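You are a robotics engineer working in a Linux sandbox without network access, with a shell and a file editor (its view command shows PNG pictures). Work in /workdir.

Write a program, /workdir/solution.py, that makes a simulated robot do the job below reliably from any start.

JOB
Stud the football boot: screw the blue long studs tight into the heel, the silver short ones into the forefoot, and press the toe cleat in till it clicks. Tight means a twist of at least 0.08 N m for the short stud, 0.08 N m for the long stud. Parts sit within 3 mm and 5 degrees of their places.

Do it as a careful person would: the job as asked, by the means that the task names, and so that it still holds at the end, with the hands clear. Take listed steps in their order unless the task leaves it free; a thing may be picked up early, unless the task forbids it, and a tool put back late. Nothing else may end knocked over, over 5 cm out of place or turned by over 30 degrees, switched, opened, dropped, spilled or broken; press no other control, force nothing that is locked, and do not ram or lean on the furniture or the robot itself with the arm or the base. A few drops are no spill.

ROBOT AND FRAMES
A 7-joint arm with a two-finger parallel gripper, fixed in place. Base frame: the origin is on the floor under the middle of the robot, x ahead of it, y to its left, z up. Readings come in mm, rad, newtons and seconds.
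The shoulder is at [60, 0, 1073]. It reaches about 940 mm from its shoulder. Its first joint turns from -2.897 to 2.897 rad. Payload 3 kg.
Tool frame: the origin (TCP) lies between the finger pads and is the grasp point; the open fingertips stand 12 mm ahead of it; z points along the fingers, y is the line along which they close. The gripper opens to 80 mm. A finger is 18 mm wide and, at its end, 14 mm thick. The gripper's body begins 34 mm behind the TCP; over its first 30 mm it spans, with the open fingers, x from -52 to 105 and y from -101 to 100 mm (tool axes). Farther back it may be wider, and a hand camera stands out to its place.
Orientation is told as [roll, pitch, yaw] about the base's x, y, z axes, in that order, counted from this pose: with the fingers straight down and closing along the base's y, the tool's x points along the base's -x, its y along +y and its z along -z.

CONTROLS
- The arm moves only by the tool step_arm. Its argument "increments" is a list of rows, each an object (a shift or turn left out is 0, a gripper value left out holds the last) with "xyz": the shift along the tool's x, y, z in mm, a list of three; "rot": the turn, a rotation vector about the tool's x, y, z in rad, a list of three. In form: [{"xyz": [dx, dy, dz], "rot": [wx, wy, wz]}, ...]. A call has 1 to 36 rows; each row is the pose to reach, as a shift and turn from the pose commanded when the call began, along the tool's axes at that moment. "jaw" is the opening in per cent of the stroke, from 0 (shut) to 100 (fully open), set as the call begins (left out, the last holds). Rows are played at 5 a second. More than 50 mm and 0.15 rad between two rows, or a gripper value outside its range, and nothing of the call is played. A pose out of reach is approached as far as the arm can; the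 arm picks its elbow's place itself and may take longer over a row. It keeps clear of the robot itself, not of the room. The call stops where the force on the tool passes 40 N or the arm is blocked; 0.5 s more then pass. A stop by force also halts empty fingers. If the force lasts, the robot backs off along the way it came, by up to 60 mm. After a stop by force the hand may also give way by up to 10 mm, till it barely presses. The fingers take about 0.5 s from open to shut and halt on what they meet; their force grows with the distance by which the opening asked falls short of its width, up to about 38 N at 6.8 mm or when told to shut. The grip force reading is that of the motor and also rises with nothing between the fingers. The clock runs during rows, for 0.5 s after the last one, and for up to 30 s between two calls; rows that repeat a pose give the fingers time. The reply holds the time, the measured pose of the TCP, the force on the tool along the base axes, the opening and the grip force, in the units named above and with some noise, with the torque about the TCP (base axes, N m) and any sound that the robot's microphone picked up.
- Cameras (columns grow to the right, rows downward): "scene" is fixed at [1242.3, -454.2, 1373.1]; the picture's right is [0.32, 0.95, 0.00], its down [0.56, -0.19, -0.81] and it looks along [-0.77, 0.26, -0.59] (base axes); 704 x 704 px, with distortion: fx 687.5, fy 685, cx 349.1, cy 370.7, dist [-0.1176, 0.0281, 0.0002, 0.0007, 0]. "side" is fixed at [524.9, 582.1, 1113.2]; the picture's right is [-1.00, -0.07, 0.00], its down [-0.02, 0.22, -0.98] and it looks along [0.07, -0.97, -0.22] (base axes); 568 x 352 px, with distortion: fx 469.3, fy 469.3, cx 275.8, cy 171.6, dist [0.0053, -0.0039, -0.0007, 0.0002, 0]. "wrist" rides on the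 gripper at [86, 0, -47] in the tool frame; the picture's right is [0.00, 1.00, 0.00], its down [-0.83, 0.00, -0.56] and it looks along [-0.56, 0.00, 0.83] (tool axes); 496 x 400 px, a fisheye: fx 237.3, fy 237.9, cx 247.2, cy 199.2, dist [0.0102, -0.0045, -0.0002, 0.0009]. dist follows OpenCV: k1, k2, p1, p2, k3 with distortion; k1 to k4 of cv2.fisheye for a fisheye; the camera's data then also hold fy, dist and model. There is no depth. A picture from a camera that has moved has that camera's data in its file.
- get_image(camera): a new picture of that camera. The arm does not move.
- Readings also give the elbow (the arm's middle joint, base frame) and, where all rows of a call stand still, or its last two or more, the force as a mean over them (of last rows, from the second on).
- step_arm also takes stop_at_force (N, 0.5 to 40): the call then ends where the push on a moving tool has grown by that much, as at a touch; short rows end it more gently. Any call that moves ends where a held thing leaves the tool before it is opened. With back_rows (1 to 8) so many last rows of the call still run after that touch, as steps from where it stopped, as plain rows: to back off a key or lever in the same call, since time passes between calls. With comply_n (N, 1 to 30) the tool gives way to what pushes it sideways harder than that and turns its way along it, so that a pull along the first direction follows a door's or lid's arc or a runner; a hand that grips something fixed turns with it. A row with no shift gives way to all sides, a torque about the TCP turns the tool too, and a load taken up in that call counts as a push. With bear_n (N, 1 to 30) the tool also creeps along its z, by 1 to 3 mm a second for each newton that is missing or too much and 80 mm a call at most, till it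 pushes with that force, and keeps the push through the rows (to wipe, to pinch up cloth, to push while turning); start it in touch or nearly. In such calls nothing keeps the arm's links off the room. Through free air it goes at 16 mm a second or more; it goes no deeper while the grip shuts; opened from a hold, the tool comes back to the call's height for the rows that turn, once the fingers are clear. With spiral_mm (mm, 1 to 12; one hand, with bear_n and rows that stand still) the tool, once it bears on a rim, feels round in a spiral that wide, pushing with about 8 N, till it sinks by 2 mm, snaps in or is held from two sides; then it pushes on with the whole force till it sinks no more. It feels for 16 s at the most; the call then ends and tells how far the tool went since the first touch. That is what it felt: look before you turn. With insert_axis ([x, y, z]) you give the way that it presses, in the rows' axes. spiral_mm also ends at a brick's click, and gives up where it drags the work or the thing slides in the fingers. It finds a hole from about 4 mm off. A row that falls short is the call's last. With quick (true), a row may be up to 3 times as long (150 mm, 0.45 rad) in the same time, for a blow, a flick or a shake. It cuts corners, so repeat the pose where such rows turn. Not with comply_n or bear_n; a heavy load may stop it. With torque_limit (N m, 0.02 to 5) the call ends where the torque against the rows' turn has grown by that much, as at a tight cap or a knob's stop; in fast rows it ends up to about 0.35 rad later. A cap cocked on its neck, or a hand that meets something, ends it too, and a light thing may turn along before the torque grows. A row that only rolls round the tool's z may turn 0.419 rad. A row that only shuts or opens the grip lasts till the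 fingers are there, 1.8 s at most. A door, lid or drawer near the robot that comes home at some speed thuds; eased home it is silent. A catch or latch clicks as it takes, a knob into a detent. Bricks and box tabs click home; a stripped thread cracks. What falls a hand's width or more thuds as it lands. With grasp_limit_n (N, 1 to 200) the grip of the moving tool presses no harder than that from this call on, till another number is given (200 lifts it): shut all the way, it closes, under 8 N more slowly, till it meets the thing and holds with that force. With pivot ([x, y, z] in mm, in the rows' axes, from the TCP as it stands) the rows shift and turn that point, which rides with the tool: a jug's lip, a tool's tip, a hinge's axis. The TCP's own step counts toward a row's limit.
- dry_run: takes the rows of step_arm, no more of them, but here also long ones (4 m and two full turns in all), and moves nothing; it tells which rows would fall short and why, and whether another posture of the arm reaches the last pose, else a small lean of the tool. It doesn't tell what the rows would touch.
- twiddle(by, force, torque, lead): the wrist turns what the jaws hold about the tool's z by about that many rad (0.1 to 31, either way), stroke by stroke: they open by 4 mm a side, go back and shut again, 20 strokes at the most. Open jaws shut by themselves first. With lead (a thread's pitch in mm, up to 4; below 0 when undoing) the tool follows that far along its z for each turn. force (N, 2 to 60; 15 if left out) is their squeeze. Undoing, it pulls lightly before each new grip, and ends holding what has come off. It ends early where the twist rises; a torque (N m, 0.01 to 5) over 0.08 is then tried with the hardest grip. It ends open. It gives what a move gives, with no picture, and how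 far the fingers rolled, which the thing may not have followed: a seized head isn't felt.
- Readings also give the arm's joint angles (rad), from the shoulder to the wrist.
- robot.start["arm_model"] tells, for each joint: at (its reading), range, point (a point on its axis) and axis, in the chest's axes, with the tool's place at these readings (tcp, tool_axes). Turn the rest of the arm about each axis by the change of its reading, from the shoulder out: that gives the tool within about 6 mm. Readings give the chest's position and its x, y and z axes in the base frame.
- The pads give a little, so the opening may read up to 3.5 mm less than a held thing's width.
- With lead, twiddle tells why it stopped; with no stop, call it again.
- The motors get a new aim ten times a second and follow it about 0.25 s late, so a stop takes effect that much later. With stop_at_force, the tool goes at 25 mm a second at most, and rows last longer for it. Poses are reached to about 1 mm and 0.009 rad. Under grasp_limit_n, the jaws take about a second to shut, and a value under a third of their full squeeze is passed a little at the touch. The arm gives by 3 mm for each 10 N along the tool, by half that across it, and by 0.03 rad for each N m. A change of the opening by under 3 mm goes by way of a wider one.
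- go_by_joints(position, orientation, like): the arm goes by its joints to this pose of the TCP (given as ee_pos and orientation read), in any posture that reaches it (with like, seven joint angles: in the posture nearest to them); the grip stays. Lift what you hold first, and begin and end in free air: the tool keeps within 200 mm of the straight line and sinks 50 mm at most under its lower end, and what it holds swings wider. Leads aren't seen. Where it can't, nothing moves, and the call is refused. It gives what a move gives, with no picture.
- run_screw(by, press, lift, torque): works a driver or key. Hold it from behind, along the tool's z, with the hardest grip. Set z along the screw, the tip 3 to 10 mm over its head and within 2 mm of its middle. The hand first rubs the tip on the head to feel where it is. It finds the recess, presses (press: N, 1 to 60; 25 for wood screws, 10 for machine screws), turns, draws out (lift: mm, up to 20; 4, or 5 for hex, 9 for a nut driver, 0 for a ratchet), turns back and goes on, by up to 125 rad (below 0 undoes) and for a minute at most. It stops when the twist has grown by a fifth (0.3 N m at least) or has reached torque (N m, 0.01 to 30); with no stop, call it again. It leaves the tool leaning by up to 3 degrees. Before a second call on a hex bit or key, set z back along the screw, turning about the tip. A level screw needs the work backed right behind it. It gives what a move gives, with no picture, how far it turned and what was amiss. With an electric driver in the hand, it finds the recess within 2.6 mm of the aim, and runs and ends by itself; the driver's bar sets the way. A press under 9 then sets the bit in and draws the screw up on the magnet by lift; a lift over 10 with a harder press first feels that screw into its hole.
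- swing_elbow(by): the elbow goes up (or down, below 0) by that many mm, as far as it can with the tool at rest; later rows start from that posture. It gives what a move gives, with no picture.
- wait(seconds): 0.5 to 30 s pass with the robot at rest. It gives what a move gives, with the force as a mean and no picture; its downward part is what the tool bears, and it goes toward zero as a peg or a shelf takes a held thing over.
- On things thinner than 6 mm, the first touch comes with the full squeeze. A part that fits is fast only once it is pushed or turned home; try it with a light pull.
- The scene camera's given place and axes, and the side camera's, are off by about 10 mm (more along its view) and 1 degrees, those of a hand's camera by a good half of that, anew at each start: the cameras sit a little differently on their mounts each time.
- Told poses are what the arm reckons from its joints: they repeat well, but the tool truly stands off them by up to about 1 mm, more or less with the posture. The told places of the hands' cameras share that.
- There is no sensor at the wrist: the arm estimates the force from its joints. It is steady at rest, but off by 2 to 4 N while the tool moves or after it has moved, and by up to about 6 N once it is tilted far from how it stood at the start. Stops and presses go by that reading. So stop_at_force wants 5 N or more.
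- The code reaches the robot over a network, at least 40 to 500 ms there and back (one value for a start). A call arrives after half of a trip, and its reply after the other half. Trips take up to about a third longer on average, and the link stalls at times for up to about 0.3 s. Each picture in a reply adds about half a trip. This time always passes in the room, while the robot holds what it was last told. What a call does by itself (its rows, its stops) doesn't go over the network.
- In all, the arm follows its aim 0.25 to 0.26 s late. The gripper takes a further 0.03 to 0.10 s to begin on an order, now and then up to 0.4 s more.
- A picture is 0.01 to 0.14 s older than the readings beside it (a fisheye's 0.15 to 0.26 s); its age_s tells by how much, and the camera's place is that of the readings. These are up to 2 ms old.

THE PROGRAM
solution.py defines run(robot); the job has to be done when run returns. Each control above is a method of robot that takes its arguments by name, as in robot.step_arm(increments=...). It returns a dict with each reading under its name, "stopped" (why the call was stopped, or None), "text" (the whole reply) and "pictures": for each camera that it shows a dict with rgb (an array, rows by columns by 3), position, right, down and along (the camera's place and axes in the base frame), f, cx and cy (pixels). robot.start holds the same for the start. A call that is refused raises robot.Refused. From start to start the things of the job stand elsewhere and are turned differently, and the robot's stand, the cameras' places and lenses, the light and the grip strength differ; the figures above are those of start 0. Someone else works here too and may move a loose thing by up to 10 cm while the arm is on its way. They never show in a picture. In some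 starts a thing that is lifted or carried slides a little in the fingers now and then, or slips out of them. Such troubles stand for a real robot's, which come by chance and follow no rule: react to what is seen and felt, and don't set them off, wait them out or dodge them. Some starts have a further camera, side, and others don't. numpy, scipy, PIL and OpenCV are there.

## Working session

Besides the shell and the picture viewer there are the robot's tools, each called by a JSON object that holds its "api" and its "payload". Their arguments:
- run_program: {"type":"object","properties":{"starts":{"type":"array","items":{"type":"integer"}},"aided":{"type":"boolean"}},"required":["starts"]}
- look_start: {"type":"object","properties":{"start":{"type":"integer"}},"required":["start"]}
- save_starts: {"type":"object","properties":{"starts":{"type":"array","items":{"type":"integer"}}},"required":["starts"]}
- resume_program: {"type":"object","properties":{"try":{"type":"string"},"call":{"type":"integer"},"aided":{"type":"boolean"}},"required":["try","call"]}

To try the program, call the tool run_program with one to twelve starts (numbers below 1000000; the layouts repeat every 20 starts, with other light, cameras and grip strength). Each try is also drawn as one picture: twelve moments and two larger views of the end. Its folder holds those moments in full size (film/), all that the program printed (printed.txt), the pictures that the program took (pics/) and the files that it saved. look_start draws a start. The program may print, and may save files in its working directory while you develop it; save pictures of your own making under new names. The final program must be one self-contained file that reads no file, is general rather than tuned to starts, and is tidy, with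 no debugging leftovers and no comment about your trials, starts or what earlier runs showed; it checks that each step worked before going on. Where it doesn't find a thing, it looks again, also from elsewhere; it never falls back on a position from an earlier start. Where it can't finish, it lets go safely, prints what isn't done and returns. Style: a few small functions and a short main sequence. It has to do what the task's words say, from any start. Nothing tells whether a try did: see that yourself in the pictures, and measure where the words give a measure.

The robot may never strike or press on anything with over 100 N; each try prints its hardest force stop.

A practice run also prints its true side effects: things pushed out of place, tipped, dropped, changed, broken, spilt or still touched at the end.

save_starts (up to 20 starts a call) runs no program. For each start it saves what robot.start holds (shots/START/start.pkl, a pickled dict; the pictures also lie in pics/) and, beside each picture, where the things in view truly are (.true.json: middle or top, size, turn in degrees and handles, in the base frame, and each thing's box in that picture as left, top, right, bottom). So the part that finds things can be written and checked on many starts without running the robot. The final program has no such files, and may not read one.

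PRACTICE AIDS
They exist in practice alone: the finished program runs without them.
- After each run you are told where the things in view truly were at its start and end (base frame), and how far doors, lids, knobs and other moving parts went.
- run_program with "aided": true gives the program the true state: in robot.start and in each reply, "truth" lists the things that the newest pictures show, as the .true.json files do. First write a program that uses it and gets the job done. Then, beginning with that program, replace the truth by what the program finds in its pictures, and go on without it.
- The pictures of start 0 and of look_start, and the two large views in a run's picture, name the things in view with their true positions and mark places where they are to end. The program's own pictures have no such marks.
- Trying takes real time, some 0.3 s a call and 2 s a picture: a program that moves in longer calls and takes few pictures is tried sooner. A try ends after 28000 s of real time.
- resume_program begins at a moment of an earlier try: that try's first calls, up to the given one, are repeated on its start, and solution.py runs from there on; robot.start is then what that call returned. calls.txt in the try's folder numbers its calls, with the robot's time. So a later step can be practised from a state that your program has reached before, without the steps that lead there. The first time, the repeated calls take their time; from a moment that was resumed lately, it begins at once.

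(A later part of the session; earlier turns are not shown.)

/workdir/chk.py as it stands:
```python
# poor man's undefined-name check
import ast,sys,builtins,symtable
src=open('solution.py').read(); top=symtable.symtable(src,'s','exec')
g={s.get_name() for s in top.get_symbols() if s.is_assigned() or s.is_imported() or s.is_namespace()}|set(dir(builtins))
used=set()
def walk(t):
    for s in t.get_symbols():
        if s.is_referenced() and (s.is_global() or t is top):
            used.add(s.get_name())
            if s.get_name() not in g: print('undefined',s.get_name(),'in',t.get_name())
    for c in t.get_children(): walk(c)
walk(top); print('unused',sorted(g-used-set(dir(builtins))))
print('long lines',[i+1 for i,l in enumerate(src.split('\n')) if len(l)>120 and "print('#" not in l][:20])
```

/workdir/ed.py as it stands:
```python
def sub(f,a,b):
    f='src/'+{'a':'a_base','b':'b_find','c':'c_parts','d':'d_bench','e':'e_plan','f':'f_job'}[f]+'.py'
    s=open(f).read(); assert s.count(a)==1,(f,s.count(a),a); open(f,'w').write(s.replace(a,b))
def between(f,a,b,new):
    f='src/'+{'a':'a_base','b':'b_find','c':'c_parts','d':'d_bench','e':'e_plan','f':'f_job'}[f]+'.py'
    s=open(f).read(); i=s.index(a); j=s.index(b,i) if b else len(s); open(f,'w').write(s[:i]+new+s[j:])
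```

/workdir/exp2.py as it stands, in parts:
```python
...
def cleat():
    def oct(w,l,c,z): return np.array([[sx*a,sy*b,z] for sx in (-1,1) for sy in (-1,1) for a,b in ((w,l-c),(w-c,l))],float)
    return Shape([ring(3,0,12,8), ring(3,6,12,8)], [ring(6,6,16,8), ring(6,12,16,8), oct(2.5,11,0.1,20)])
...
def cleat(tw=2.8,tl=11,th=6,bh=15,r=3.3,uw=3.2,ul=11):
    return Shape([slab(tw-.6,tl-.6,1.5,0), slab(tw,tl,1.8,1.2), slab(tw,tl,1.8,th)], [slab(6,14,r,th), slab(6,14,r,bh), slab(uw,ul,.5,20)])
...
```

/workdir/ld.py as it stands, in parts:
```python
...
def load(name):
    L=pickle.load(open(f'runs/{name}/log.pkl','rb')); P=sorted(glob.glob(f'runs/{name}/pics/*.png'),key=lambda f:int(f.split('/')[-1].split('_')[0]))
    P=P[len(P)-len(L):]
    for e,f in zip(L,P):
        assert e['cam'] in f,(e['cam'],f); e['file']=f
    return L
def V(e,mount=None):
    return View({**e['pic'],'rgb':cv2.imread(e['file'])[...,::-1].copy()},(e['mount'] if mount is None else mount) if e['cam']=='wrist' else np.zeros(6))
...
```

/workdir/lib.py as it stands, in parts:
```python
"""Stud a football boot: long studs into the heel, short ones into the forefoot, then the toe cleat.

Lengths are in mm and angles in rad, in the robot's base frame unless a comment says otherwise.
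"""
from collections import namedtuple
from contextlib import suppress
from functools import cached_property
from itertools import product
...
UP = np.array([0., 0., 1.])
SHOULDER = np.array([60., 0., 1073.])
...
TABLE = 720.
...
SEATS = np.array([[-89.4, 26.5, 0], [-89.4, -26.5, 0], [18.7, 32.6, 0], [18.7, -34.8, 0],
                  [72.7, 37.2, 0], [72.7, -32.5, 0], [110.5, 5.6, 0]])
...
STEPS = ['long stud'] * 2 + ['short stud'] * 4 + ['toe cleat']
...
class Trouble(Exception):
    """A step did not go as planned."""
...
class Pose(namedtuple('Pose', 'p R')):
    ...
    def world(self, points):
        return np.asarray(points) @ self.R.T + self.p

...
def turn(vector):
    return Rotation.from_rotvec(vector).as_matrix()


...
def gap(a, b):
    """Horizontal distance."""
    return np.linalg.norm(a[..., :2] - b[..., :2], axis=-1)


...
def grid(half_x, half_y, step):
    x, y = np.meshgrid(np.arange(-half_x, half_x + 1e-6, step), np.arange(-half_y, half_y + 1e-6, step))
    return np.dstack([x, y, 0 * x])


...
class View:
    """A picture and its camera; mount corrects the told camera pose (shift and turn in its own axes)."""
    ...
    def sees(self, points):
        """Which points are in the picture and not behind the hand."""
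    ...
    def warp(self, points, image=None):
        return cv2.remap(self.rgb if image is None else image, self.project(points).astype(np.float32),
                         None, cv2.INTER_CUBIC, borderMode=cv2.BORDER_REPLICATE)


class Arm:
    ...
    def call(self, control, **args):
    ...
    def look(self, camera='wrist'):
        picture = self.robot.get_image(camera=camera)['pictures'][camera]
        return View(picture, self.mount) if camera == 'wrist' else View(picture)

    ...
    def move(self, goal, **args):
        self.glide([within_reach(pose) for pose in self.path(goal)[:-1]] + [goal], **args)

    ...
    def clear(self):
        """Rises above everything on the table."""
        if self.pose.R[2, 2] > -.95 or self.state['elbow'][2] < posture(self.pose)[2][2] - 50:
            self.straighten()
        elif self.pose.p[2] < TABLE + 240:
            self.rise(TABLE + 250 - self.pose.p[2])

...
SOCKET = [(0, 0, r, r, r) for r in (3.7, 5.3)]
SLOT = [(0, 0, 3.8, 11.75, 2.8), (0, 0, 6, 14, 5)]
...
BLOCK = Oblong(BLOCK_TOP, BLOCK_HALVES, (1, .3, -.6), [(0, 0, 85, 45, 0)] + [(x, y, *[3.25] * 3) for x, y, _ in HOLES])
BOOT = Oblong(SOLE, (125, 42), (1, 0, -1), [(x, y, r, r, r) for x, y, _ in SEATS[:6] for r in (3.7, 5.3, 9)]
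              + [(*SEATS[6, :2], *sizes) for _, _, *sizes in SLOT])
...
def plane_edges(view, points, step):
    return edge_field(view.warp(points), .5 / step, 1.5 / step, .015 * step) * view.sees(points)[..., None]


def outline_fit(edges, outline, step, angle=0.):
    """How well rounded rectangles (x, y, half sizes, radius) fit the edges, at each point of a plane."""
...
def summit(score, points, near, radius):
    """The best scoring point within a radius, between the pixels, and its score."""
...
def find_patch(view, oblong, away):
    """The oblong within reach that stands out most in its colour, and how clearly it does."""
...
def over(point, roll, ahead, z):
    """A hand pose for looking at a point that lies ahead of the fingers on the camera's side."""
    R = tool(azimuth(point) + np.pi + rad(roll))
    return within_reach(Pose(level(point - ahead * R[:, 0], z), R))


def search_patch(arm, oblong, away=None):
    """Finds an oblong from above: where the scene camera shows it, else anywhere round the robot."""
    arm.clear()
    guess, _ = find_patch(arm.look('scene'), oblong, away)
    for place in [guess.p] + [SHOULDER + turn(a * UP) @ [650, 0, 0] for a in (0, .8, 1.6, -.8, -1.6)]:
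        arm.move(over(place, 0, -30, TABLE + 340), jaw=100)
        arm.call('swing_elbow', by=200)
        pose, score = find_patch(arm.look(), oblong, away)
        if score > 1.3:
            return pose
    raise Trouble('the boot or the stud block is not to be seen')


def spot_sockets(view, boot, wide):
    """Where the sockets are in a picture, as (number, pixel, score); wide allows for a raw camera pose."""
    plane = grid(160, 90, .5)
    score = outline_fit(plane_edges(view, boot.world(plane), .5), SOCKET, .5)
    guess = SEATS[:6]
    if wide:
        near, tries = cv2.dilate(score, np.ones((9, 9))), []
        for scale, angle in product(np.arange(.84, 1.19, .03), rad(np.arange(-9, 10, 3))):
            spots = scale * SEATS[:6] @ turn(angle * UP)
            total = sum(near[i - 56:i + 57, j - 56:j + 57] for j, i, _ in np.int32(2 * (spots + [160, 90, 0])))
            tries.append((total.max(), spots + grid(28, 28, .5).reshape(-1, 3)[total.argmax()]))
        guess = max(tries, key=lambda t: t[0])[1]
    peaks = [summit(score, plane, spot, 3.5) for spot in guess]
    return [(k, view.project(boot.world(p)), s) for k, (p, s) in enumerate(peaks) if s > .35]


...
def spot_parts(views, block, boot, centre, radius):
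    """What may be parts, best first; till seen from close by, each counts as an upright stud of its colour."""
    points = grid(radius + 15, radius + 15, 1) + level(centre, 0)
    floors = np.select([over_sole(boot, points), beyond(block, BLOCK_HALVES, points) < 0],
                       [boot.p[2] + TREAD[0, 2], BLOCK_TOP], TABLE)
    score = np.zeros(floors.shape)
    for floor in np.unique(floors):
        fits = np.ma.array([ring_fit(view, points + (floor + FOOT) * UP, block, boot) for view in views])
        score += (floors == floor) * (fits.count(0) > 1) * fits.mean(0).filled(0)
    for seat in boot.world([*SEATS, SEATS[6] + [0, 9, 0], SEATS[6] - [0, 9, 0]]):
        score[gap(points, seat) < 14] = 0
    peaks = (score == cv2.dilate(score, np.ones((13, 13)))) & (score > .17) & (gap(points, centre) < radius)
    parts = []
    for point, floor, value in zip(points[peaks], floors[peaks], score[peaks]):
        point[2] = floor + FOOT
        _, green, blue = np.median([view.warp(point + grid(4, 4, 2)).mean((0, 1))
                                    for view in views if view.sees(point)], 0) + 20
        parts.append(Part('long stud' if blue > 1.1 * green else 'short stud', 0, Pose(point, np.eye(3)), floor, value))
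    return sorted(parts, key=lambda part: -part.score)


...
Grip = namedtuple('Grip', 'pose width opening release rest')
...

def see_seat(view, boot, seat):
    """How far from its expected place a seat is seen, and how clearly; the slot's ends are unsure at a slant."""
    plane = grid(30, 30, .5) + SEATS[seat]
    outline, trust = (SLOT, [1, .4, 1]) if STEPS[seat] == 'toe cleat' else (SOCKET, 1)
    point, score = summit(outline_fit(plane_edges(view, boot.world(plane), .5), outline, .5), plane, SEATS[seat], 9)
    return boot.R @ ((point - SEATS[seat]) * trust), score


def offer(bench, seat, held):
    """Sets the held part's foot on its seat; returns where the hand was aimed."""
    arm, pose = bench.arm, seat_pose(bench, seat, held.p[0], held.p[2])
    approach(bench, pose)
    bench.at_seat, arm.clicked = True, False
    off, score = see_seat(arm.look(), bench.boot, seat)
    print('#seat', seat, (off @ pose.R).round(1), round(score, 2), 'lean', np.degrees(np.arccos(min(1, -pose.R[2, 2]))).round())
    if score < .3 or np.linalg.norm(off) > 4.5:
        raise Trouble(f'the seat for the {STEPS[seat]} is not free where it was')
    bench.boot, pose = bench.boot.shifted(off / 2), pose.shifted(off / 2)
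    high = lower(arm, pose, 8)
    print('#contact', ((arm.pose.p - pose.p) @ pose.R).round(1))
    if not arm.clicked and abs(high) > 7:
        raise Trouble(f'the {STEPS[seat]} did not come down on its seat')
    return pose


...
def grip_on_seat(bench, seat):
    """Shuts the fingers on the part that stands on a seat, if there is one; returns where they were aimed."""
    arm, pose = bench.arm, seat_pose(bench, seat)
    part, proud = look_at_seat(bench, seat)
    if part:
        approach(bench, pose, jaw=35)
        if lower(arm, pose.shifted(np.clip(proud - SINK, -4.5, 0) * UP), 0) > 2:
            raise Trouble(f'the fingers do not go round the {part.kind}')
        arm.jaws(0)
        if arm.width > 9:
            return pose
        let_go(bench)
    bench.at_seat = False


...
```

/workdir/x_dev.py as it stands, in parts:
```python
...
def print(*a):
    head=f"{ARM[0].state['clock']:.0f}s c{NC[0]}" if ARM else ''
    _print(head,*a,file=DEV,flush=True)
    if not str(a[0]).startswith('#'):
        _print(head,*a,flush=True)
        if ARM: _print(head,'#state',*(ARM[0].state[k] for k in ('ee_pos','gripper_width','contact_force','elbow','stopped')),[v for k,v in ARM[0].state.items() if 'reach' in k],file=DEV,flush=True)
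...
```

```bash
cd /workdir && python3 - <<'E'
from ed import *
between('b','def search_patch','def spot_sockets','''def search_patch(arm, oblong, away=None):
    """Finds an oblong from above: where the scene camera shows it, else anywhere round the robot."""
    arm.clear()
    scenes = arm.look('scene'), View(arm.robot.start['pictures']['scene'])  # the arm may hide it in one of them
    guesses = sorted((find_patch(view, oblong, away) for view in scenes), key=lambda guess: -guess[1])
    around = [SHOULDER + turn(angle * UP) @ [620, 0, 0] for angle in np.linspace(-1.6, 1.6, 7)]
    for place in [pose.p for pose, _ in guesses] + sorted(around, key=lambda place: gap(place, arm.pose.p)):
        for _ in range(2):
            arm.move(over(place, 0, -30, TABLE + 340), jaw=100)
            arm.call('swing_elbow', by=200)
            pose, score = find_patch(arm.look(), oblong, away)
            if score > 1.3:
                return pose
            if score < 1:
                break
            place = pose.p
    raise Trouble('the boot or the stud block is not to be seen')


''')
between('f','def see_seat','def offer','''def see_seat(view, boot, seat):
    """How far from its expected place a seat is seen, and how clearly. A slanting view misleads along the slot."""
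    plane = grid(30, 30, .5) + SEATS[seat]
    outline, axes = (SLOT, [1, 0, 0]) if STEPS[seat] == 'toe cleat' else (SOCKET, [1, 1, 0])
    point, score = summit(outline_fit(plane_edges(view, boot.world(plane), .5), outline, .5), plane, SEATS[seat], 9)
    return boot.R @ ((point - SEATS[seat]) * axes), score


''')
sub('f',"""        if arm.width > 9:
            return pose
""","""        if arm.width > 9:
            if part.kind == 'toe cleat':  # should it jam, it is lifted out again
                bench.holding = part, Grip(arm.pose, arm.width, arm.width + 10, None, 0)
            return pose
""")
E
./build.sh; python3 chk.py; sed -n '/^def fetch/,$p' src/f_job.py | grep -v "print('#"; python3 - <<'E'
import pickle,glob,json
from lib import *
o=[]
for s in range(0,60,2):
    st=pickle.load(open(f'shots/{s}/start.pkl','rb')); v=View(st['pictures']['scene'])
    b,s0=find_patch(v,BOOT,None); k,s1=find_patch(v,BLOCK,b.p); o.append((round(float(s0),1),round(float(s1),1)))
print(sorted(x[0] for x in o)); print(sorted(x[1] for x in o))
E
```

```text
unused ['_', 'run']
long lines []
def fetch(bench, kind):
    """Ends with a part of this kind upright in the fingers, after turning or moving it on the table as needed."""
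    for _ in range(8):
        part = locate(bench, kind)
        grip = choose_grip(bench, part)
        if grip.release is None:
            return take(bench, part, grip)
        station = choose_station(bench, part, grip)
        take(bench, part, grip)
        set_down(bench, station)
    raise Trouble(f'the {kind} would not stand up')


# ---------------------------------------------------------------- fitting it

SINK = 5.7  # how far a part goes into its seat


def seat_pose(bench, seat, ahead=0., depth=10.):
    """The hand's pose with the foot of a part, so held, on its seat; it leans no more than the reach asks."""
    target = bench.boot.world(SEATS[seat])
    outward = unit(level(target - SHOULDER, 0))
    headings = bearing(bench.boot.R[:, 1]) + rad([0, 180]) if STEPS[seat] == 'toe cleat' else [bearing(-outward)]
    for lean, heading in product(rad(np.arange(12)), headings):
        R = turn(lean * np.cross(outward, UP)) @ tool(heading)
        pose = Pose(target - R @ [ahead, 0, depth + FOOT], R)
        if posture(pose.shifted(20 * UP))[3]:
            return pose
    raise Lost('the boot is out of reach')


def see_seat(view, boot, seat):
    """How far from its expected place a seat is seen, and how clearly. A slanting view misleads along the slot."""
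    plane = grid(30, 30, .5) + SEATS[seat]
    outline, axes = (SLOT, [1, 0, 0]) if STEPS[seat] == 'toe cleat' else (SOCKET, [1, 1, 0])
    point, score = summit(outline_fit(plane_edges(view, boot.world(plane), .5), outline, .5), plane, SEATS[seat], 9)
    return boot.R @ ((point - SEATS[seat]) * axes), score


def offer(bench, seat, held):
    """Sets the held part's foot on its seat; returns where the hand was aimed."""
    arm, pose = bench.arm, seat_pose(bench, seat, held.p[0], held.p[2])
    approach(bench, pose)
    bench.at_seat, arm.clicked = True, False
    off, score = see_seat(arm.look(), bench.boot, seat)
    if score < .3 or np.linalg.norm(off) > 4.5:
        raise Trouble(f'the seat for the {STEPS[seat]} is not free where it was')
    bench.boot, pose = bench.boot.shifted(off / 2), pose.shifted(off / 2)
    high = lower(arm, pose, 8)
    if not arm.clicked and abs(high) > 7:
        raise Trouble(f'the {STEPS[seat]} did not come down on its seat')
    return pose


def is_tight(arm):
    """Twists a stud with the hardest grip, well over the twist asked for: a tight one forces the jaws apart."""
    arm.jaws(0)
    widths = [arm.width]
    while len(widths) < 6 and arm.width < min(widths) + .8:
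        arm.call('step_arm', increments=[dict(rot=[0, 0, rad(angle)]) for angle in (4, 8, 12)])
        widths.append(arm.width)
    arm.jaws(27)
    return widths[-1] >= min(widths) + .8


def screw_in(bench, pose):
    """Feels the stud into its socket and turns it till it is tight."""
    arm, off = bench.arm, np.zeros(3)
    if bench.holding:
        arm.call('step_arm', increments=[{}] * 3, bear_n=7, spiral_mm=4)
        off = arm.pose.p - pose.p
        if off[2] < -4.5 or arm.width < 9:
            raise Trouble('the stud did not find its socket')
        bench.holding = None
    # The fingers are set back after each run of strokes: low on the hexagon, but off the socket's boss.
    low = pose.world([0, 0, SINK - .8]) + off.clip(-2, 2) / 2
    if np.linalg.norm(off) > 2.5:
        arm.jaws(27)
        arm.settle(Pose(low - 3 * pose.R[:, 2], pose.R))
    for runs in range(7):
        reply = arm.call('twiddle', by=13.5, lead=.1 if runs else .8, torque=.13)
        if arm.width < 19:
            break
        arm.settle(Pose(low, arm.pose.R @ turn(-rad(60) * UP)))
        if (reply['stopped'] or runs > 1) and is_tight(arm):
            return
    raise Trouble('the stud did not screw tight')


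def press_in(bench):
    """Presses the cleat, harder each time, till it is heard to click."""
    arm = bench.arm
    for push in (dict(bear_n=8, spiral_mm=4), dict(bear_n=16), dict(bear_n=26)):
        if not arm.clicked:
            arm.call('step_arm', increments=[{}] * 8, **push)
    if not arm.clicked:
        raise Trouble('the cleat did not click')
    bench.holding = None
    arm.jaws(arm.width + 12)


def look_at_seat(bench, seat):
    """The part that stands on a seat, if there is one, and how far it is from home."""
    kind, point = STEPS[seat], bench.boot.world(SEATS[seat])
    bench.arm.rise(30)
    views = bench.look_round(point + 5 * UP)
    parts = [fit_part(kind, 0, point + z * UP, views, point[2]) for z in (-SINK, -SINK / 2, 0)]
    part = max(parts, key=lambda part: part.score)
    proud = part.pose.p[2] + part.lift - FOOT + SINK - point[2]
    return (part, proud) if part.fit > (.7 if kind == 'toe cleat' else .58) else (None, np.inf)


def let_go(bench):
    """Leaves the fingers empty and clear; a part that is not caught in its seat goes back on the table."""
    arm = bench.arm
    if bench.holding and arm.width > 5 and not arm.follow(arm.path(arm.pose.shifted(25 * UP)), stop_at_force=12):
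        part, grip = bench.holding
        as_it_was = grip._replace(release=np.degrees(tool_angles(grip.pose.R)[1]), rest=part.tilt)
        set_down(bench, choose_station(bench, part, as_it_was))
    bench.holding = None
    arm.jaws(max(arm.width, 20) + 5)
    arm.rise(30)


def grip_on_seat(bench, seat):
    """Shuts the fingers on the part that stands on a seat, if there is one; returns where they were aimed."""
    arm, pose = bench.arm, seat_pose(bench, seat)
    part, proud = look_at_seat(bench, seat)
    if part:
        approach(bench, pose, jaw=35)
        if lower(arm, pose.shifted(np.clip(proud - SINK, -4.5, 0) * UP), 0) > 2:
            raise Trouble(f'the fingers do not go round the {part.kind}')
        arm.jaws(0)
        if arm.width > 9:
            if part.kind == 'toe cleat':  # should it jam, it is lifted out again
                bench.holding = part, Grip(arm.pose, arm.width, arm.width + 10, None, 0)
            return pose
        let_go(bench)
    bench.at_seat = False


def recover(bench, seat):
    """Looks at how things stand after trouble; gives an aim if a part on the seat has been gripped again."""
    place = bench.arm.pose.p
    bench.at_seat |= beyond(bench.boot, BOOT_HALVES, place) < 30
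    let_go(bench)
    if bench.at_seat:
        bench.find_boot()
        return grip_on_seat(bench, seat)
    bench.survey(place if gap(place, bench.block.p) > 150 else None)


def fit(bench, seat, aim):
    """Fits a part to a seat and sees that it is home; aim is given if the fingers are round one there already."""
    kind = STEPS[seat]
    aim = aim or offer(bench, seat, fetch(bench, kind))
    if kind == 'toe cleat':
        press_in(bench)
    else:
        screw_in(bench, aim)
    part, proud = look_at_seat(bench, seat)
    if proud > 3.2 or kind == 'toe cleat' and not bench.arm.clicked:
        raise Trouble(f'the {kind} is not home')
    bench.fitted.append(part)
    bench.at_seat = False
    bench.chart()


def persist(step, tries):
    """Runs a step, which is told whether it has failed before, till it works."""
    for attempt in range(tries):
        try:
            return step(attempt > 0)
        except Trouble as trouble:
            print(f'Setback: {trouble}.')
    raise Lost('too many setbacks')


def retire(arm, bench):
    """Ends with the fingers empty and the hand well clear."""
    if bench and len(bench.fitted) < len(STEPS):
        with suppress(Trouble):
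            let_go(bench)
    with suppress(Trouble):
        arm.clear()


def run(robot):
    arm, bench = Arm(robot), None
    try:
        bench = persist(lambda _: Bench(arm), 4)
        for seat in range(len(STEPS)):
            persist(lambda again: fit(bench, seat, recover(bench, seat) if again else None), 14)
        print('The boot is studded.')
    except Lost as reason:
        print(f'Not done: {", ".join(STEPS[len(bench.fitted) if bench else 0:])} ({reason}).')
    retire(arm, bench)
[1.8, 2.5, 2.5, 2.6, 2.7, 2.7, 2.8, 2.8, 3.0, 3.1, 3.1, 3.2, 3.2, 3.2, 3.2, 3.2, 3.3, 3.3, 3.3, 3.3, 3.3, 3.3, 3.4, 3.4, 3.4, 3.5, 3.5, 3.6, 3.6, 3.6]
[1.6, 1.9, 1.9, 2.0, 2.1, 2.1, 2.1, 2.2, 2.2, 2.2, 2.4, 2.4, 2.6, 2.6, 2.6, 2.6, 2.7, 2.8, 2.8, 2.8, 2.8, 2.9, 2.9, 2.9, 3.0, 3.0, 3.0, 3.0, 3.1, 3.3]
```

```bash
cd /workdir && cat > z.py <<'E'
from ld import *
for d in sorted(glob.glob('runs/028*')+glob.glob('runs/03[045]*')):
    try: L=load(d[5:])
    except Exception as x: continue
    E=[e for e in L if e['who'].endswith('inspect') or e['who'].startswith('inspect')]; R={k:[] for k in set(STEPS)}
    for i in range(0,len(E)-2,3):
        views=[V(e) for e in E[i:i+3]]
        for t in E[i+2]['truth']:
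            p=np.array(t['centre'])
            if t['name'] in STEPS and p[2]<800 and all(v.sees(p) and np.linalg.norm(v.camera.p-p)<175 for v in views):
                p[2]=729.5 if p[2]<736 else 745.5
                _,g,b=np.median([v.warp(p+grid(4,4,2)).mean((0,1)) for v in views],0)+20; R[t['name']].append(b/g)
    if all(R.values()): print(d[5:],'long min %.2f'%min(R['long stud']),'short max %.2f'%max(R['short stud']),'cleat max %.2f'%max(R['toe cleat']))
E
python3 z.py
```

```text
028_start82 long min 1.43 short max 0.97 cleat max 0.93
028_start89 long min 1.44 short max 0.97 cleat max 0.96
028_start92 long min 1.64 short max 1.01 cleat max 0.96
028_start93 long min 1.54 short max 1.01 cleat max 0.99
028_start94 long min 1.45 short max 1.00 cleat max 0.98
028_start95 long min 1.53 short max 1.03 cleat max 1.00
028_start96 long min 1.57 short max 1.03 cleat max 1.02
028_start97 long min 1.56 short max 1.00 cleat max 0.99
028_start99 long min 1.63 short max 0.99 cleat max 1.00
030_start105 long min 1.07 short max 1.04 cleat max 1.03
030_start110 long min 1.44 short max 1.00 cleat max 0.99
030_start111 long min 1.40 short max 0.96 cleat max 0.94
030_start113 long min 1.61 short max 1.01 cleat max 1.00
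030_start114 long min 1.52 short max 1.01 cleat max 1.00
030_start117 long min 1.42 short max 0.96 cleat max 1.00
034_start120 long min 1.71 short max 1.03 cleat max 1.00
034_start122 long min 1.55 short max 0.96 cleat max 0.97
034_start125 long min 1.59 short max 0.98 cleat max 0.96
034_start128 long min 1.53 short max 1.00 cleat max 0.98
034_start129 long min 1.61 short max 1.05 cleat max 1.01
034_start131 long min 1.48 short max 1.00 cleat max 0.96
034_start132 long min 1.70 short max 1.04 cleat max 1.01
034_start133 long min 1.42 short max 0.97 cleat max 0.96
034_start134 long min 1.56 short max 1.05 cleat max 1.00
034_start135 long min 1.69 short max 1.05 cleat max 1.02
034_start136 long min 1.53 short max 1.03 cleat max 1.00
034_start139 long min 1.56 short max 0.98 cleat max 0.99
035_start142 long min 1.52 short max 1.03 cleat max 1.00
035_start144 long min 1.68 short max 1.03 cleat max 1.00
035_start151 long min 1.48 short max 1.02 cleat max 0.98
```

```bash
cd /workdir && python3 - <<'E'
from ed import *
sub('c',"blue > 1.1 * green","blue > 1.2 * green")
between('a','"""Stud a football boot','from collections','''"""Stud a football boot: long studs into the heel, short ones into the forefoot, then the toe cleat.

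The boot's sockets serve to calibrate the wrist camera. Each part is then found by fitting its outline to close
pictures, stood upright on the table if need be, felt into its seat, made fast, and checked by feel and by sight.
Lengths are in mm and angles in rad, in the robot's base frame unless a comment says otherwise.
"""
''')
E
cat > final.sh <<'E'
#!/bin/bash
cd /workdir; cat src/[a-f]_*.py > lib.py; grep -v "print('#" lib.py > solution.py; python3 chk.py; python3 -c "import solution"; wc -l solution.py
E
chmod +x final.sh; ./final.sh; python3 - <<'E'
import ast
t=ast.parse(open('/workdir/solution.py').read())
for f in ast.walk(t):
    if isinstance(f,ast.FunctionDef):
        st={n.id for n in ast.walk(f) if isinstance(n,ast.Name) and isinstance(n.ctx,ast.Store)}|{a.arg for a in f.args.args}
        ld={n.id for n in ast.walk(f) if isinstance(n,ast.Name) and isinstance(n.ctx,ast.Load)}
        if st-ld-{'_','self'}: print(f.name,st-ld-{'_','self'})
src=open('/workdir/solution.py').read()
for c in ast.walk(t):
    if isinstance(c,ast.ClassDef):
        for f in c.body:
            if isinstance(f,ast.FunctionDef) and not f.name.startswith('__') and src.count('.'+f.name)==0: print('unused method',f.name)
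E
grep -n "print(" solution.py; rm -rf src_036; cp -r src src_036
```

```text
unused ['_', 'run']
long lines []
1162 solution.py
1140:            print(f'Setback: {trouble}.')
1159:        print('The boot is studded.')
1161:        print(f'Not done: {", ".join(STEPS[len(bench.fitted) if bench else 0:])} ({reason}).')
```

{"api": "run_program", "payload": {"starts": [161,163,164,165,166,167,170,171,176,177,178,179]}}

```text
start 161: the program ran to its end; ended at 2091 s after 521 calls; force stops 1, the hardest at 40 N; side effects: none; picture: runs/036_start161/film.png
truly, at the start (base frame, mm): football boot middle [414.0, 445.0, 792.0], turned 71.0 degrees; short stud middle [553.0, 292.0, 729.0], turned 55.0 degrees; short stud middle [494.0, 237.0, 729.0], turned 45.0 degrees; short stud middle [703.0, 209.0, 729.0], turned -125.0 degrees; short stud middle [590.0, 137.0, 729.0], turned 29.0 degrees; long stud middle [617.0, 102.0, 732.0], turned -95.0 degrees; long stud middle [668.0, 118.0, 728.0], turned 62.0 degrees; toe cleat middle [662.0, 230.0, 730.0], turned -43.0 degrees
truly, at the end (base frame, mm): football boot middle [414.0, 446.0, 792.0], turned 71.0 degrees; short stud middle [468.0, 504.0, 869.0], turned -157.0 degrees; short stud middle [402.0, 526.0, 869.0], turned 88.0 degrees; short stud middle [453.0, 452.0, 869.0], turned -53.0 degrees; short stud middle [389.0, 474.0, 869.0], turned -33.0 degrees; long stud middle [361.0, 369.0, 871.0], turned -99.0 degrees; long stud middle [411.0, 353.0, 871.0], turned 137.0 degrees; toe cleat middle [444.0, 552.0, 869.0], turned -108.0 degrees; bamboo lacing stick middle [456.0, 704.0, 722.0], turned 110.0 degrees; black canvas shoe middle [699.0, 725.0, 764.0], turned -146.0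 degrees; white sneaker middle [456.0, 874.0, 773.0], turned -9.0 degrees; cream polishing rag middle [746.0, 629.0, 726.0], its own corners [[672.0, 592.0, 723.0], [674.0, 592.0, 729.0], [771.0, 705.0, 729.0], [767.0, 706.0, 723.0]], 55% lying open; striped lace middle [411.0, 902.0, 750.0]; stud block middle [601.0, 205.0, 731.0], turned -45.0 degrees; black canvas shoe middle [678.0, 833.0, 764.0], turned 39.0 degrees
truly, parts that move: shoe cleaner spray trigger turns from 0 (shut) to 20 (open) degrees: -0 at the start, -0 to -0 on the way, -0 at the end
The boot is studded.

start 163: the program ran to its end; ended at 1926 s after 485 calls; force stops 0; side effects: none; picture: runs/036_start163/film.png
truly, at the start (base frame, mm): football boot middle [80.0, 654.0, 792.0], turned 102.0 degrees; short stud middle [229.0, 681.0, 729.0], turned 89.0 degrees; short stud middle [352.0, 559.0, 729.0], turned -49.0 degrees; short stud middle [264.0, 682.0, 729.0], turned 23.0 degrees; short stud middle [374.0, 677.0, 729.0], turned 47.0 degrees; long stud middle [277.0, 560.0, 732.0], turned 101.0 degrees; long stud middle [443.0, 556.0, 728.0], turned 43.0 degrees; toe cleat middle [333.0, 676.0, 730.0], turned 61.0 degrees; stud block middle [330.0, 620.0, 731.0], turned 0.0 degrees; shoe cleaner spray trigger middle [531.0, 810.0, 900.0], turned to -0.0 degrees (shut 0.0, open 20.0)
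truly, at the end (base frame, mm): football boot middle [80.0, 653.0, 792.0], turned 102.0 degrees; short stud middle [28.0, 716.0, 869.0], turned 2.0 degrees; short stud middle [110.0, 678.0, 869.0], turned -65.0 degrees; short stud middle [96.0, 730.0, 869.0], turned -166.0 degrees; short stud middle [44.0, 664.0, 869.0], turned 122.0 degrees; long stud middle [124.0, 571.0, 871.0], turned 173.0 degrees; long stud middle [72.0, 560.0, 871.0], turned 178.0 degrees; toe cleat middle [51.0, 760.0, 869.0], turned -77.0 degrees; bamboo lacing stick middle [-125.0, 870.0, 722.0], turned 155.0 degrees; cream polishing rag middle [133.0, 1022.0, 726.0], its own corners [[107.0, 943.0, 723.0], [108.0, 945.0, 729.0], [96.0, 1094.0, 729.0], [94.0, 1092.0, 723.0]], 55% lying open; stud block middle [330.0, 620.0, 731.0], turned 0.0 degrees; black canvas shoe middle [31.0, 1057.0, 764.0], turned -101.0 degrees
truly, parts that move: shoe cleaner spray trigger turns from 0 (shut) to 20 (open) degrees: -0 at the start, -0 to -0 on the way, -0 at the end
The boot is studded.

start 164: the program ran to its end; ended at 2152 s after 600 calls; force stops 0; side effects: none; picture: runs/036_start164/film.png
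truly, at the start (base frame, mm): football boot middle [553.0, -14.0, 792.0], turned -136.0 degrees; short stud middle [458.0, -462.0, 729.0], turned 1.0 degrees; short stud middle [583.0, -283.0, 729.0], turned 0.0 degrees; short stud middle [460.0, -315.0, 729.0], turned -96.0 degrees; short stud middle [445.0, -377.0, 729.0], turned -24.0 degrees; long stud middle [449.0, -434.0, 728.0], turned 92.0 degrees; long stud middle [592.0, -381.0, 728.0], turned -136.0 degrees; toe cleat middle [507.0, -280.0, 730.0], turned -32.0 degrees
truly, at the end (base frame, mm): football boot middle [552.0, -14.0, 792.0], turned -137.0 degrees; short stud middle [561.0, -51.0, 869.0], turned -51.0 degrees; short stud middle [525.0, -91.0, 869.0], turned -41.0 degrees; short stud middle [514.0, -2.0, 869.0], turned -89.0 degrees; short stud middle [477.0, -41.0, 869.0], turned -37.0 degrees; long stud middle [635.0, 28.0, 871.0], turned 31.0 degrees; long stud middle [598.0, 66.0, 871.0], turned 157.0 degrees; toe cleat middle [475.0, -95.0, 869.0], turned -136.0 degrees; stud block middle [520.0, -380.0, 731.0], turned -90.0 degrees; bamboo lacing stick middle [770.0, 75.0, 722.0], turned 65.0 degrees
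truly, parts that move: shoe cleaner spray trigger turns from 0 (shut) to 20 (open) degrees: -0 at the start, -0 to -0 on the way, -0 at the end
Setback: the hand met something or lost what it held.
The boot is studded.

start 165: the program ran to its end; ended at 1802 s after 424 calls; force stops 1, the hardest at 40 N; side effects: none; picture: runs/036_start165/film.png
truly, at the start (base frame, mm): football boot middle [280.0, 630.0, 794.0], turned -96.0 degrees; short stud middle [480.0, 322.0, 729.0], turned -177.0 degrees; short stud middle [335.0, 334.0, 729.0], turned -82.0 degrees; short stud middle [308.0, 360.0, 729.0], turned 117.0 degrees; short stud middle [408.0, 441.0, 729.0], turned -3.0 degrees; long stud middle [361.0, 464.0, 732.0], turned 170.0 degrees; long stud middle [400.0, 247.0, 732.0], turned 87.0 degrees; toe cleat middle [434.0, 382.0, 746.0], turned 28.0 degrees; shoe cleaner spray trigger middle [665.0, 338.0, 900.0], turned to -0.0 degrees (shut 0.0, open 20.0)
truly, at the end (base frame, mm): football boot middle [280.0, 631.0, 792.0], turned -96.0 degrees; short stud middle [310.0, 555.0, 869.0], turned 95.0 degrees; short stud middle [311.0, 609.0, 869.0], turned -66.0 degrees; short stud middle [244.0, 616.0, 869.0], turned -79.0 degrees; short stud middle [241.0, 562.0, 869.0], turned 43.0 degrees; long stud middle [316.0, 717.0, 871.0], turned 160.0 degrees; long stud middle [264.0, 723.0, 871.0], turned -136.0 degrees; toe cleat middle [274.0, 520.0, 869.0], turned -96.0 degrees; stud block middle [389.0, 365.0, 731.0], turned -40.0 degrees; bamboo lacing stick middle [230.0, 842.0, 722.0], turned 117.0 degrees; shoe cleaner spray trigger middle [665.0, 338.0, 900.0], turned to -0.0 degrees (shut 0.0, open 20.0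); cream polishing rag middle [534.0, 770.0, 726.0], its own corners [[460.0, 733.0, 723.0], [462.0, 733.0, 729.0], [559.0, 847.0, 729.0], [555.0, 847.0, 723.0]], 55% lying open; sponge middle [636.0, 424.0, 736.0]
truly, parts that move: shoe cleaner spray trigger turns from 0 (shut) to 20 (open) degrees: -0 at the start, -0 to -0 on the way, -0 at the end
The boot is studded.

start 166: the program ran to its end; ended at 1796 s after 395 calls; force stops 0; side effects: none; picture: runs/036_start166/film.png
truly, at the start (base frame, mm): football boot middle [26.0, 728.0, 792.0], turned 38.0 degrees; short stud middle [280.0, 658.0, 729.0], turned 110.0 degrees; short stud middle [394.0, 607.0, 729.0], turned -8.0 degrees; short stud middle [400.0, 648.0, 740.0], turned 0.0 degrees; short stud middle [477.0, 675.0, 729.0], turned 72.0 degrees; long stud middle [304.0, 601.0, 728.0], turned -97.0 degrees; long stud middle [475.0, 616.0, 732.0], turned 177.0 degrees; toe cleat middle [425.0, 692.0, 747.0], turned 0.0 degrees
truly, at the end (base frame, mm): football boot middle [26.0, 728.0, 792.0], turned 38.0 degrees; short stud middle [20.0, 765.0, 869.0], turned 6.0 degrees; short stud middle [103.0, 748.0, 869.0], turned 177.0 degrees; short stud middle [60.0, 802.0, 869.0], turned -120.0 degrees; short stud middle [62.0, 712.0, 869.0], turned 1.0 degrees; long stud middle [-60.0, 693.0, 871.0], turned 69.0 degrees; long stud middle [-27.0, 652.0, 871.0], turned -53.0 degrees; toe cleat middle [109.0, 801.0, 869.0], turned 39.0 degrees; bamboo lacing stick middle [-75.0, 920.0, 722.0], turned 155.0 degrees; stud block middle [380.0, 670.0, 731.0], turned 0.0 degrees; cream polishing rag middle [183.0, 1072.0, 726.0], its own corners [[157.0, 993.0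, 723.0], [158.0, 995.0, 729.0], [146.0, 1144.0, 729.0], [144.0, 1142.0, 723.0]], 55% lying open; black canvas shoe middle [81.0, 1107.0, 764.0], turned -101.0 degrees; sponge middle [500.0, 900.0, 736.0]
truly, parts that move: shoe cleaner spray trigger turns from 0 (shut) to 20 (open) degrees: -0 at the start, -0 to -0 on the way, -0 at the end
Setback: the arm did not get where it was sent.
The boot is studded.

start 167: the program ran to its end; ended at 1972 s after 512 calls; force stops 0; side effects: none; picture: runs/036_start167/film.png
truly, at the start (base frame, mm): football boot middle [715.0, 93.0, 792.0], turned -116.0 degrees; short stud middle [627.0, -385.0, 729.0], turned 93.0 degrees; short stud middle [728.0, -266.0, 729.0], turned 144.0 degrees; short stud middle [613.0, -228.0, 729.0], turned 131.0 degrees; short stud middle [740.0, -187.0, 729.0], turned 48.0 degrees; long stud middle [758.0, -211.0, 728.0], turned -111.0 degrees; long stud middle [692.0, -260.0, 742.0], turned -90.0 degrees; toe cleat middle [611.0, -177.0, 730.0], turned 133.0 degrees
truly, at the end (base frame, mm): football boot middle [714.0, 94.0, 792.0], turned -116.0 degrees; short stud middle [675.0, 92.0, 869.0], turned -142.0 degrees; short stud middle [736.0, 62.0, 869.0], turned 156.0 degrees; short stud middle [716.0, 12.0, 869.0], turned 151.0 degrees; short stud middle [653.0, 43.0, 869.0], turned 34.0 degrees; long stud middle [730.0, 186.0, 871.0], turned 46.0 degrees; long stud middle [778.0, 162.0, 871.0], turned 163.0 degrees; toe cleat middle [671.0, -8.0, 869.0], turned 64.0 degrees; stud block middle [670.0, -280.0, 731.0], turned -90.0 degrees; bamboo lacing stick middle [920.0, 175.0, 722.0], turned 65.0 degrees
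truly, parts that move: shoe cleaner spray trigger turns from 0 (shut) to 20 (open) degrees: -0 at the start, -0 to -0 on the way, -0 at the end
Setback: the hand met something or lost what it held.
The boot is studded.

start 170: the program ran to its end; ended at 1869 s after 423 calls; force stops 0; side effects: none; picture: runs/036_start170/film.png
truly, at the start (base frame, mm): football boot middle [501.0, 426.0, 792.0], turned -138.0 degrees; short stud middle [685.0, 269.0, 729.0], turned 143.0 degrees; short stud middle [642.0, 204.0, 740.0], turned -45.0 degrees; short stud middle [645.0, 317.0, 729.0], turned -155.0 degrees; short stud middle [699.0, 147.0, 740.0], turned -45.0 degrees; long stud middle [577.0, 263.0, 728.0], turned -19.0 degrees; long stud middle [654.0, 134.0, 732.0], turned -31.0 degrees; toe cleat middle [704.0, 96.0, 730.0], turned 85.0 degrees
truly, at the end (base frame, mm): football boot middle [501.0, 425.0, 792.0], turned -138.0 degrees; short stud middle [473.0, 349.0, 869.0], turned 70.0 degrees; short stud middle [426.0, 401.0, 869.0], turned -103.0 degrees; short stud middle [465.0, 439.0, 869.0], turned -43.0 degrees; short stud middle [510.0, 389.0, 869.0], turned -110.0 degrees; long stud middle [586.0, 466.0, 871.0], turned -169.0 degrees; long stud middle [550.0, 505.0, 871.0], turned -43.0 degrees; toe cleat middle [424.0, 347.0, 869.0], turned 42.0 degrees; stud block middle [672.0, 205.0, 731.0], turned -45.0 degrees
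truly, parts that move: shoe cleaner spray trigger turns from 0 (shut) to 20 (open) degrees: -0 at the start, -0 to -0 on the way, -0 at the end
The boot is studded.

start 171: the program ran to its end; ended at 1628 s after 342 calls; force stops 0; side effects: none; picture: runs/036_start171/film.png
truly, at the start (base frame, mm): football boot middle [150.0, 678.0, 794.0], turned 74.0 degrees; short stud middle [216.0, 454.0, 729.0], turned -90.0 degrees; short stud middle [413.0, 406.0, 729.0], turned -32.0 degrees; short stud middle [327.0, 329.0, 729.0], turned -98.0 degrees; short stud middle [286.0, 520.0, 729.0], turned 37.0 degrees; long stud middle [228.0, 416.0, 732.0], turned -38.0 degrees; long stud middle [263.0, 392.0, 732.0], turned 17.0 degrees; toe cleat middle [298.0, 480.0, 746.0], turned -77.0 degrees
truly, at the end (base frame, mm): football boot middle [148.0, 680.0, 792.0], turned 75.0 degrees; short stud middle [121.0, 707.0, 869.0], turned -6.0 degrees; short stud middle [186.0, 689.0, 869.0], turned 168.0 degrees; short stud middle [198.0, 742.0, 869.0], turned 110.0 degrees; short stud middle [130.0, 760.0, 869.0], turned -125.0 degrees; long stud middle [99.0, 601.0, 871.0], turned -18.0 degrees; long stud middle [150.0, 587.0, 871.0], turned -127.0 degrees; toe cleat middle [171.0, 789.0, 869.0], turned -106.0 degrees; bamboo lacing stick middle [207.0, 858.0, 722.0], turned 113.0 degrees; white sneaker middle [174.0, 1086.0, 773.0], turned -9.0 degrees; striped lace middle [128.0, 1114.0, 750.0]; black canvas shoe middle [416.0, 937.0, 764.0], turned -146.0 degrees
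truly, parts that move: shoe cleaner spray trigger turns from 0 (shut) to 20 (open) degrees: -0 at the start, -0 to -0 on the way, -0 at the end
The boot is studded.

start 176: the program ran to its end; ended at 2193 s after 533 calls; force stops 0; side effects: none; picture: runs/036_start176/film.png
truly, at the start (base frame, mm): football boot middle [376.0, 555.0, 792.0], turned -73.0 degrees; short stud middle [535.0, 478.0, 729.0], turned -56.0 degrees; short stud middle [606.0, 403.0, 740.0], turned -12.0 degrees; short stud middle [645.0, 394.0, 740.0], turned -12.0 degrees; short stud middle [528.0, 357.0, 729.0], turned 69.0 degrees; long stud middle [612.0, 357.0, 732.0], turned -92.0 degrees; long stud middle [664.0, 483.0, 728.0], turned 60.0 degrees; toe cleat middle [768.0, 473.0, 726.0], turned -171.0 degrees; bamboo lacing stick middle [175.0, 670.0, 722.0], turned 155.0 degrees; stud block middle [630.0, 420.0, 731.0], turned -12.0 degrees
truly, at the end (base frame, mm): football boot middle [377.0, 555.0, 792.0], turned -73.0 degrees; short stud middle [434.0, 497.0, 869.0], turned -159.0 degrees; short stud middle [413.0, 547.0, 869.0], turned 87.0 degrees; short stud middle [349.0, 527.0, 869.0], turned 91.0 degrees; short stud middle [367.0, 476.0, 869.0], turned -33.0 degrees; long stud middle [375.0, 648.0, 871.0], turned -84.0 degrees; long stud middle [325.0, 633.0, 871.0], turned 156.0 degrees; toe cleat middle [415.0, 451.0, 869.0], turned 107.0 degrees; stud block middle [630.0, 420.0, 731.0], turned -12.0 degrees; bamboo lacing stick middle [175.0, 670.0, 722.0], turned 155.0 degrees; shoe cleaner spray trigger middle [831.0, 610.0, 900.0], turned to -0.0 degrees (shut 0.0, open 20.0)
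truly, parts that move: shoe cleaner spray trigger turns from 0 (shut) to 20 (open) degrees: -0 at the start, -0 to -0 on the way, -0 at the end
The boot is studded.

start 177: the program ran to its end; ended at 2675 s after 773 calls; force stops 0; side effects: none; picture: runs/036_start177/film.png
truly, at the start (base frame, mm): football boot middle [374.0, 641.0, 792.0], turned 41.0 degrees; short stud middle [496.0, 403.0, 729.0], turned 174.0 degrees; short stud middle [700.0, 370.0, 729.0], turned -127.0 degrees; short stud middle [706.0, 349.0, 729.0], turned 132.0 degrees; short stud middle [690.0, 239.0, 728.0], turned 93.0 degrees; long stud middle [612.0, 245.0, 732.0], turned 99.0 degrees; long stud middle [528.0, 413.0, 732.0], turned -177.0 degrees; toe cleat middle [594.0, 434.0, 730.0], turned -128.0 degrees; stud block middle [601.0, 346.0, 731.0], turned -45.0 degrees
truly, at the end (base frame, mm): football boot middle [374.0, 641.0, 792.0], turned 41.0 degrees; short stud middle [366.0, 678.0, 869.0], turned -146.0 degrees; short stud middle [410.0, 627.0, 869.0], turned 151.0 degrees; short stud middle [450.0, 664.0, 869.0], turned -91.0 degrees; short stud middle [404.0, 717.0, 869.0], turned 93.0 degrees; long stud middle [289.0, 602.0, 871.0], turned 99.0 degrees; long stud middle [324.0, 562.0, 871.0], turned 95.0 degrees; toe cleat middle [453.0, 718.0, 869.0], turned 41.0 degrees; bamboo lacing stick middle [456.0, 845.0, 722.0], turned 110.0 degrees; black canvas shoe middle [699.0, 866.0, 764.0], turned -146.0 degrees; cream polishing rag middle [746.0, 770.0, 726.0], its own corners [[672.0, 733.0, 723.0], [674.0, 733.0, 729.0], [771.0, 847.0, 729.0], [767.0, 847.0, 723.0]], 55% lying open; white sneaker middle [457.0, 1015.0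, 773.0], turned -9.0 degrees; striped lace middle [411.0, 1043.0, 750.0]; black canvas shoe middle [678.0, 975.0, 764.0], turned 39.0 degrees; stud block middle [601.0, 346.0, 731.0], turned -45.0 degrees
truly, parts that move: shoe cleaner spray trigger turns from 0 (shut) to 20 (open) degrees: -0 at the start, -0 to -0 on the way, -0 at the end
Setback: the hand met something or lost what it held.
Setback: the hand met something or lost what it held.
Setback: the cleat did not click.
Setback: the arm did not get where it was sent.
Setback: the arm did not get where it was sent.
The boot is studded.

start 178: the program ran to its end; ended at 2594 s after 746 calls; force stops 1, the hardest at 40 N; side effects: none; picture: runs/036_start178/film.png
truly, at the start (base frame, mm): football boot middle [460.0, 421.0, 792.0], turned 48.0 degrees; short stud middle [515.0, 209.0, 729.0], turned -168.0 degrees; short stud middle [703.0, 163.0, 729.0], turned -57.0 degrees; short stud middle [603.0, 282.0, 729.0], turned 1.0 degrees; short stud middle [594.0, 94.0, 729.0], turned -119.0 degrees; long stud middle [643.0, 237.0, 732.0], turned -120.0 degrees; long stud middle [564.0, 155.0, 732.0], turned -67.0 degrees; toe cleat middle [542.0, 246.0, 746.0], turned -131.0 degrees
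truly, at the end (base frame, mm): football boot middle [460.0, 421.0, 792.0], turned 48.0 degrees; short stud middle [498.0, 411.0, 869.0], turned 14.0 degrees; short stud middle [448.0, 457.0, 869.0], turned -160.0 degrees; short stud middle [480.0, 500.0, 869.0], turned -40.0 degrees; short stud middle [532.0, 453.0, 869.0], turned 75.0 degrees; long stud middle [380.0, 372.0, 871.0], turned 78.0 degrees; long stud middle [419.0, 337.0, 871.0], turned 74.0 degrees; toe cleat middle [529.0, 507.0, 869.0], turned -132.0 degrees; bamboo lacing stick middle [456.0, 704.0, 722.0], turned 110.0 degrees; cream polishing rag middle [746.0, 629.0, 726.0], its own corners [[672.0, 591.0, 723.0], [674.0, 592.0, 729.0], [771.0, 705.0, 729.0], [767.0, 706.0, 723.0]], 55% lying open; black canvas shoe middle [699.0, 725.0, 764.0], turned -146.0 degrees; stud block middle [597.0, 202.0, 731.0], turned -51.0 degrees; black canvas shoe middle [678.0, 833.0, 764.0], turned 39.0 degrees; white sneaker middle [457.0, 874.0, 773.0], turned -9.0 degrees
truly, parts that move: shoe cleaner spray trigger turns from 0 (shut) to 20 (open) degrees: -0 at the start, -0 to -0 on the way, -0 at the end
Setback: the arm did not get where it was sent.
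Setback: the arm did not get where it was sent.
The boot is studded.

start 179: the program ran to its end; ended at 1983 s after 456 calls; force stops 0; side effects: none; picture: runs/036_start179/film.png
truly, at the start (base frame, mm): football boot middle [36.0, 702.0, 792.0], turned 58.0 degrees; short stud middle [114.0, 561.0, 729.0], turned 23.0 degrees; short stud middle [288.0, 466.0, 729.0], turned -75.0 degrees; short stud middle [216.0, 386.0, 729.0], turned 13.0 degrees; short stud middle [253.0, 419.0, 729.0], turned -15.0 degrees; long stud middle [179.0, 589.0, 728.0], turned 94.0 degrees; long stud middle [79.0, 506.0, 732.0], turned -121.0 degrees; toe cleat middle [282.0, 531.0, 730.0], turned -69.0 degrees; shoe cleaner spray trigger middle [453.0, 480.0, 900.0], turned to -0.0 degrees (shut 0.0, open 20.0); shoe cleaner spray middle [481.0, 467.0, 832.0], turned -25.0 degrees; sponge middle [424.0, 566.0, 736.0]; stud block middle [177.0, 488.0, 731.0], turned -45.0 degrees; pale buffing brush middle [534.0, 590.0, 737.0], turned -50.0 degrees
truly, at the end (base frame, mm): football boot middle [36.0, 702.0, 792.0], turned 58.0 degrees; short stud middle [102.0, 746.0, 869.0], turned -62.0 degrees; short stud middle [18.0, 735.0, 869.0], turned 3.0 degrees; short stud middle [43.0, 783.0, 869.0], turned 0.0 degrees; short stud middle [75.0, 699.0, 869.0], turned -61.0 degrees; long stud middle [-34.0, 640.0, 871.0], turned -53.0 degrees; long stud middle [11.0, 612.0, 871.0], turned 126.0 degrees; toe cleat middle [90.0, 798.0, 869.0], turned -122.0 degrees; bamboo lacing stick middle [32.0, 986.0, 722.0], turned 110.0 degrees; cream polishing rag middle [322.0, 911.0, 726.0], its own corners [[248.0, 874.0, 723.0], [250.0, 875.0, 729.0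], [347.0, 988.0, 729.0], [343.0, 988.0, 723.0]], 55% lying open; black canvas shoe middle [275.0, 1008.0, 764.0], turned -146.0 degrees; stud block middle [177.0, 488.0, 731.0], turned -45.0 degrees; black canvas shoe middle [254.0, 1116.0, 764.0], turned 39.0 degrees; white sneaker middle [32.0, 1157.0, 773.0], turned -9.0 degrees; brown dusting brush middle [488.0, 721.0, 737.0], turned 43.0 degrees; sponge middle [424.0, 566.0, 736.0]
truly, parts that move: shoe cleaner spray trigger turns from 0 (shut) to 20 (open) degrees: -0 at the start, -0 to -0 on the way, -0 at the end
The boot is studded.
```

```bash
cd /workdir; cp solution.py solution_036.py; ls runs/036_start178 runs/036_start178/film; ls runs/036_start178/pics | head -5; cat runs/036_start178/printed.txt; head -3 runs/036_start178/calls.txt; cat runs/036_start178/pics/$(ls runs/036_start178/pics | grep json | sed -n 5p) | head -c 900
```

```text
runs/036_start178:
calls.txt
film
film.png
pics
printed.txt
solution.py

runs/036_start178/film:
00_0s.png
01_36s.png
02_79s.png
03_122s.png
04_330s.png
05_558s.png
06_964s.png
07_1330s.png
08_1748s.png
09_2050s.png
10_2209s.png
11_2594s.png
000_scene.json
000_scene.png
000_side.json
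000_side.png
000_wrist.json
Setback: the arm did not get where it was sent.
Setback: the arm did not get where it was sent.
The boot is studded.
1 0.8 s step_arm
2 2.8 s go_by_joints
3 3.7 s step_arm
{"position": [361.8, 330.8, 1105.5], "right": [-0.7393, 0.6734, 0.0005], "down": [0.5539, 0.6078, 0.5691], "along": [0.383, 0.421, -0.8222], "f": 237.3, "cx": 247.2, "cy": 199.2, "fy": 237.9, "dist": [0.0102, -0.0045, -0.0002, 0.0009], "model": "fisheye", "age_s": 0.184}
```

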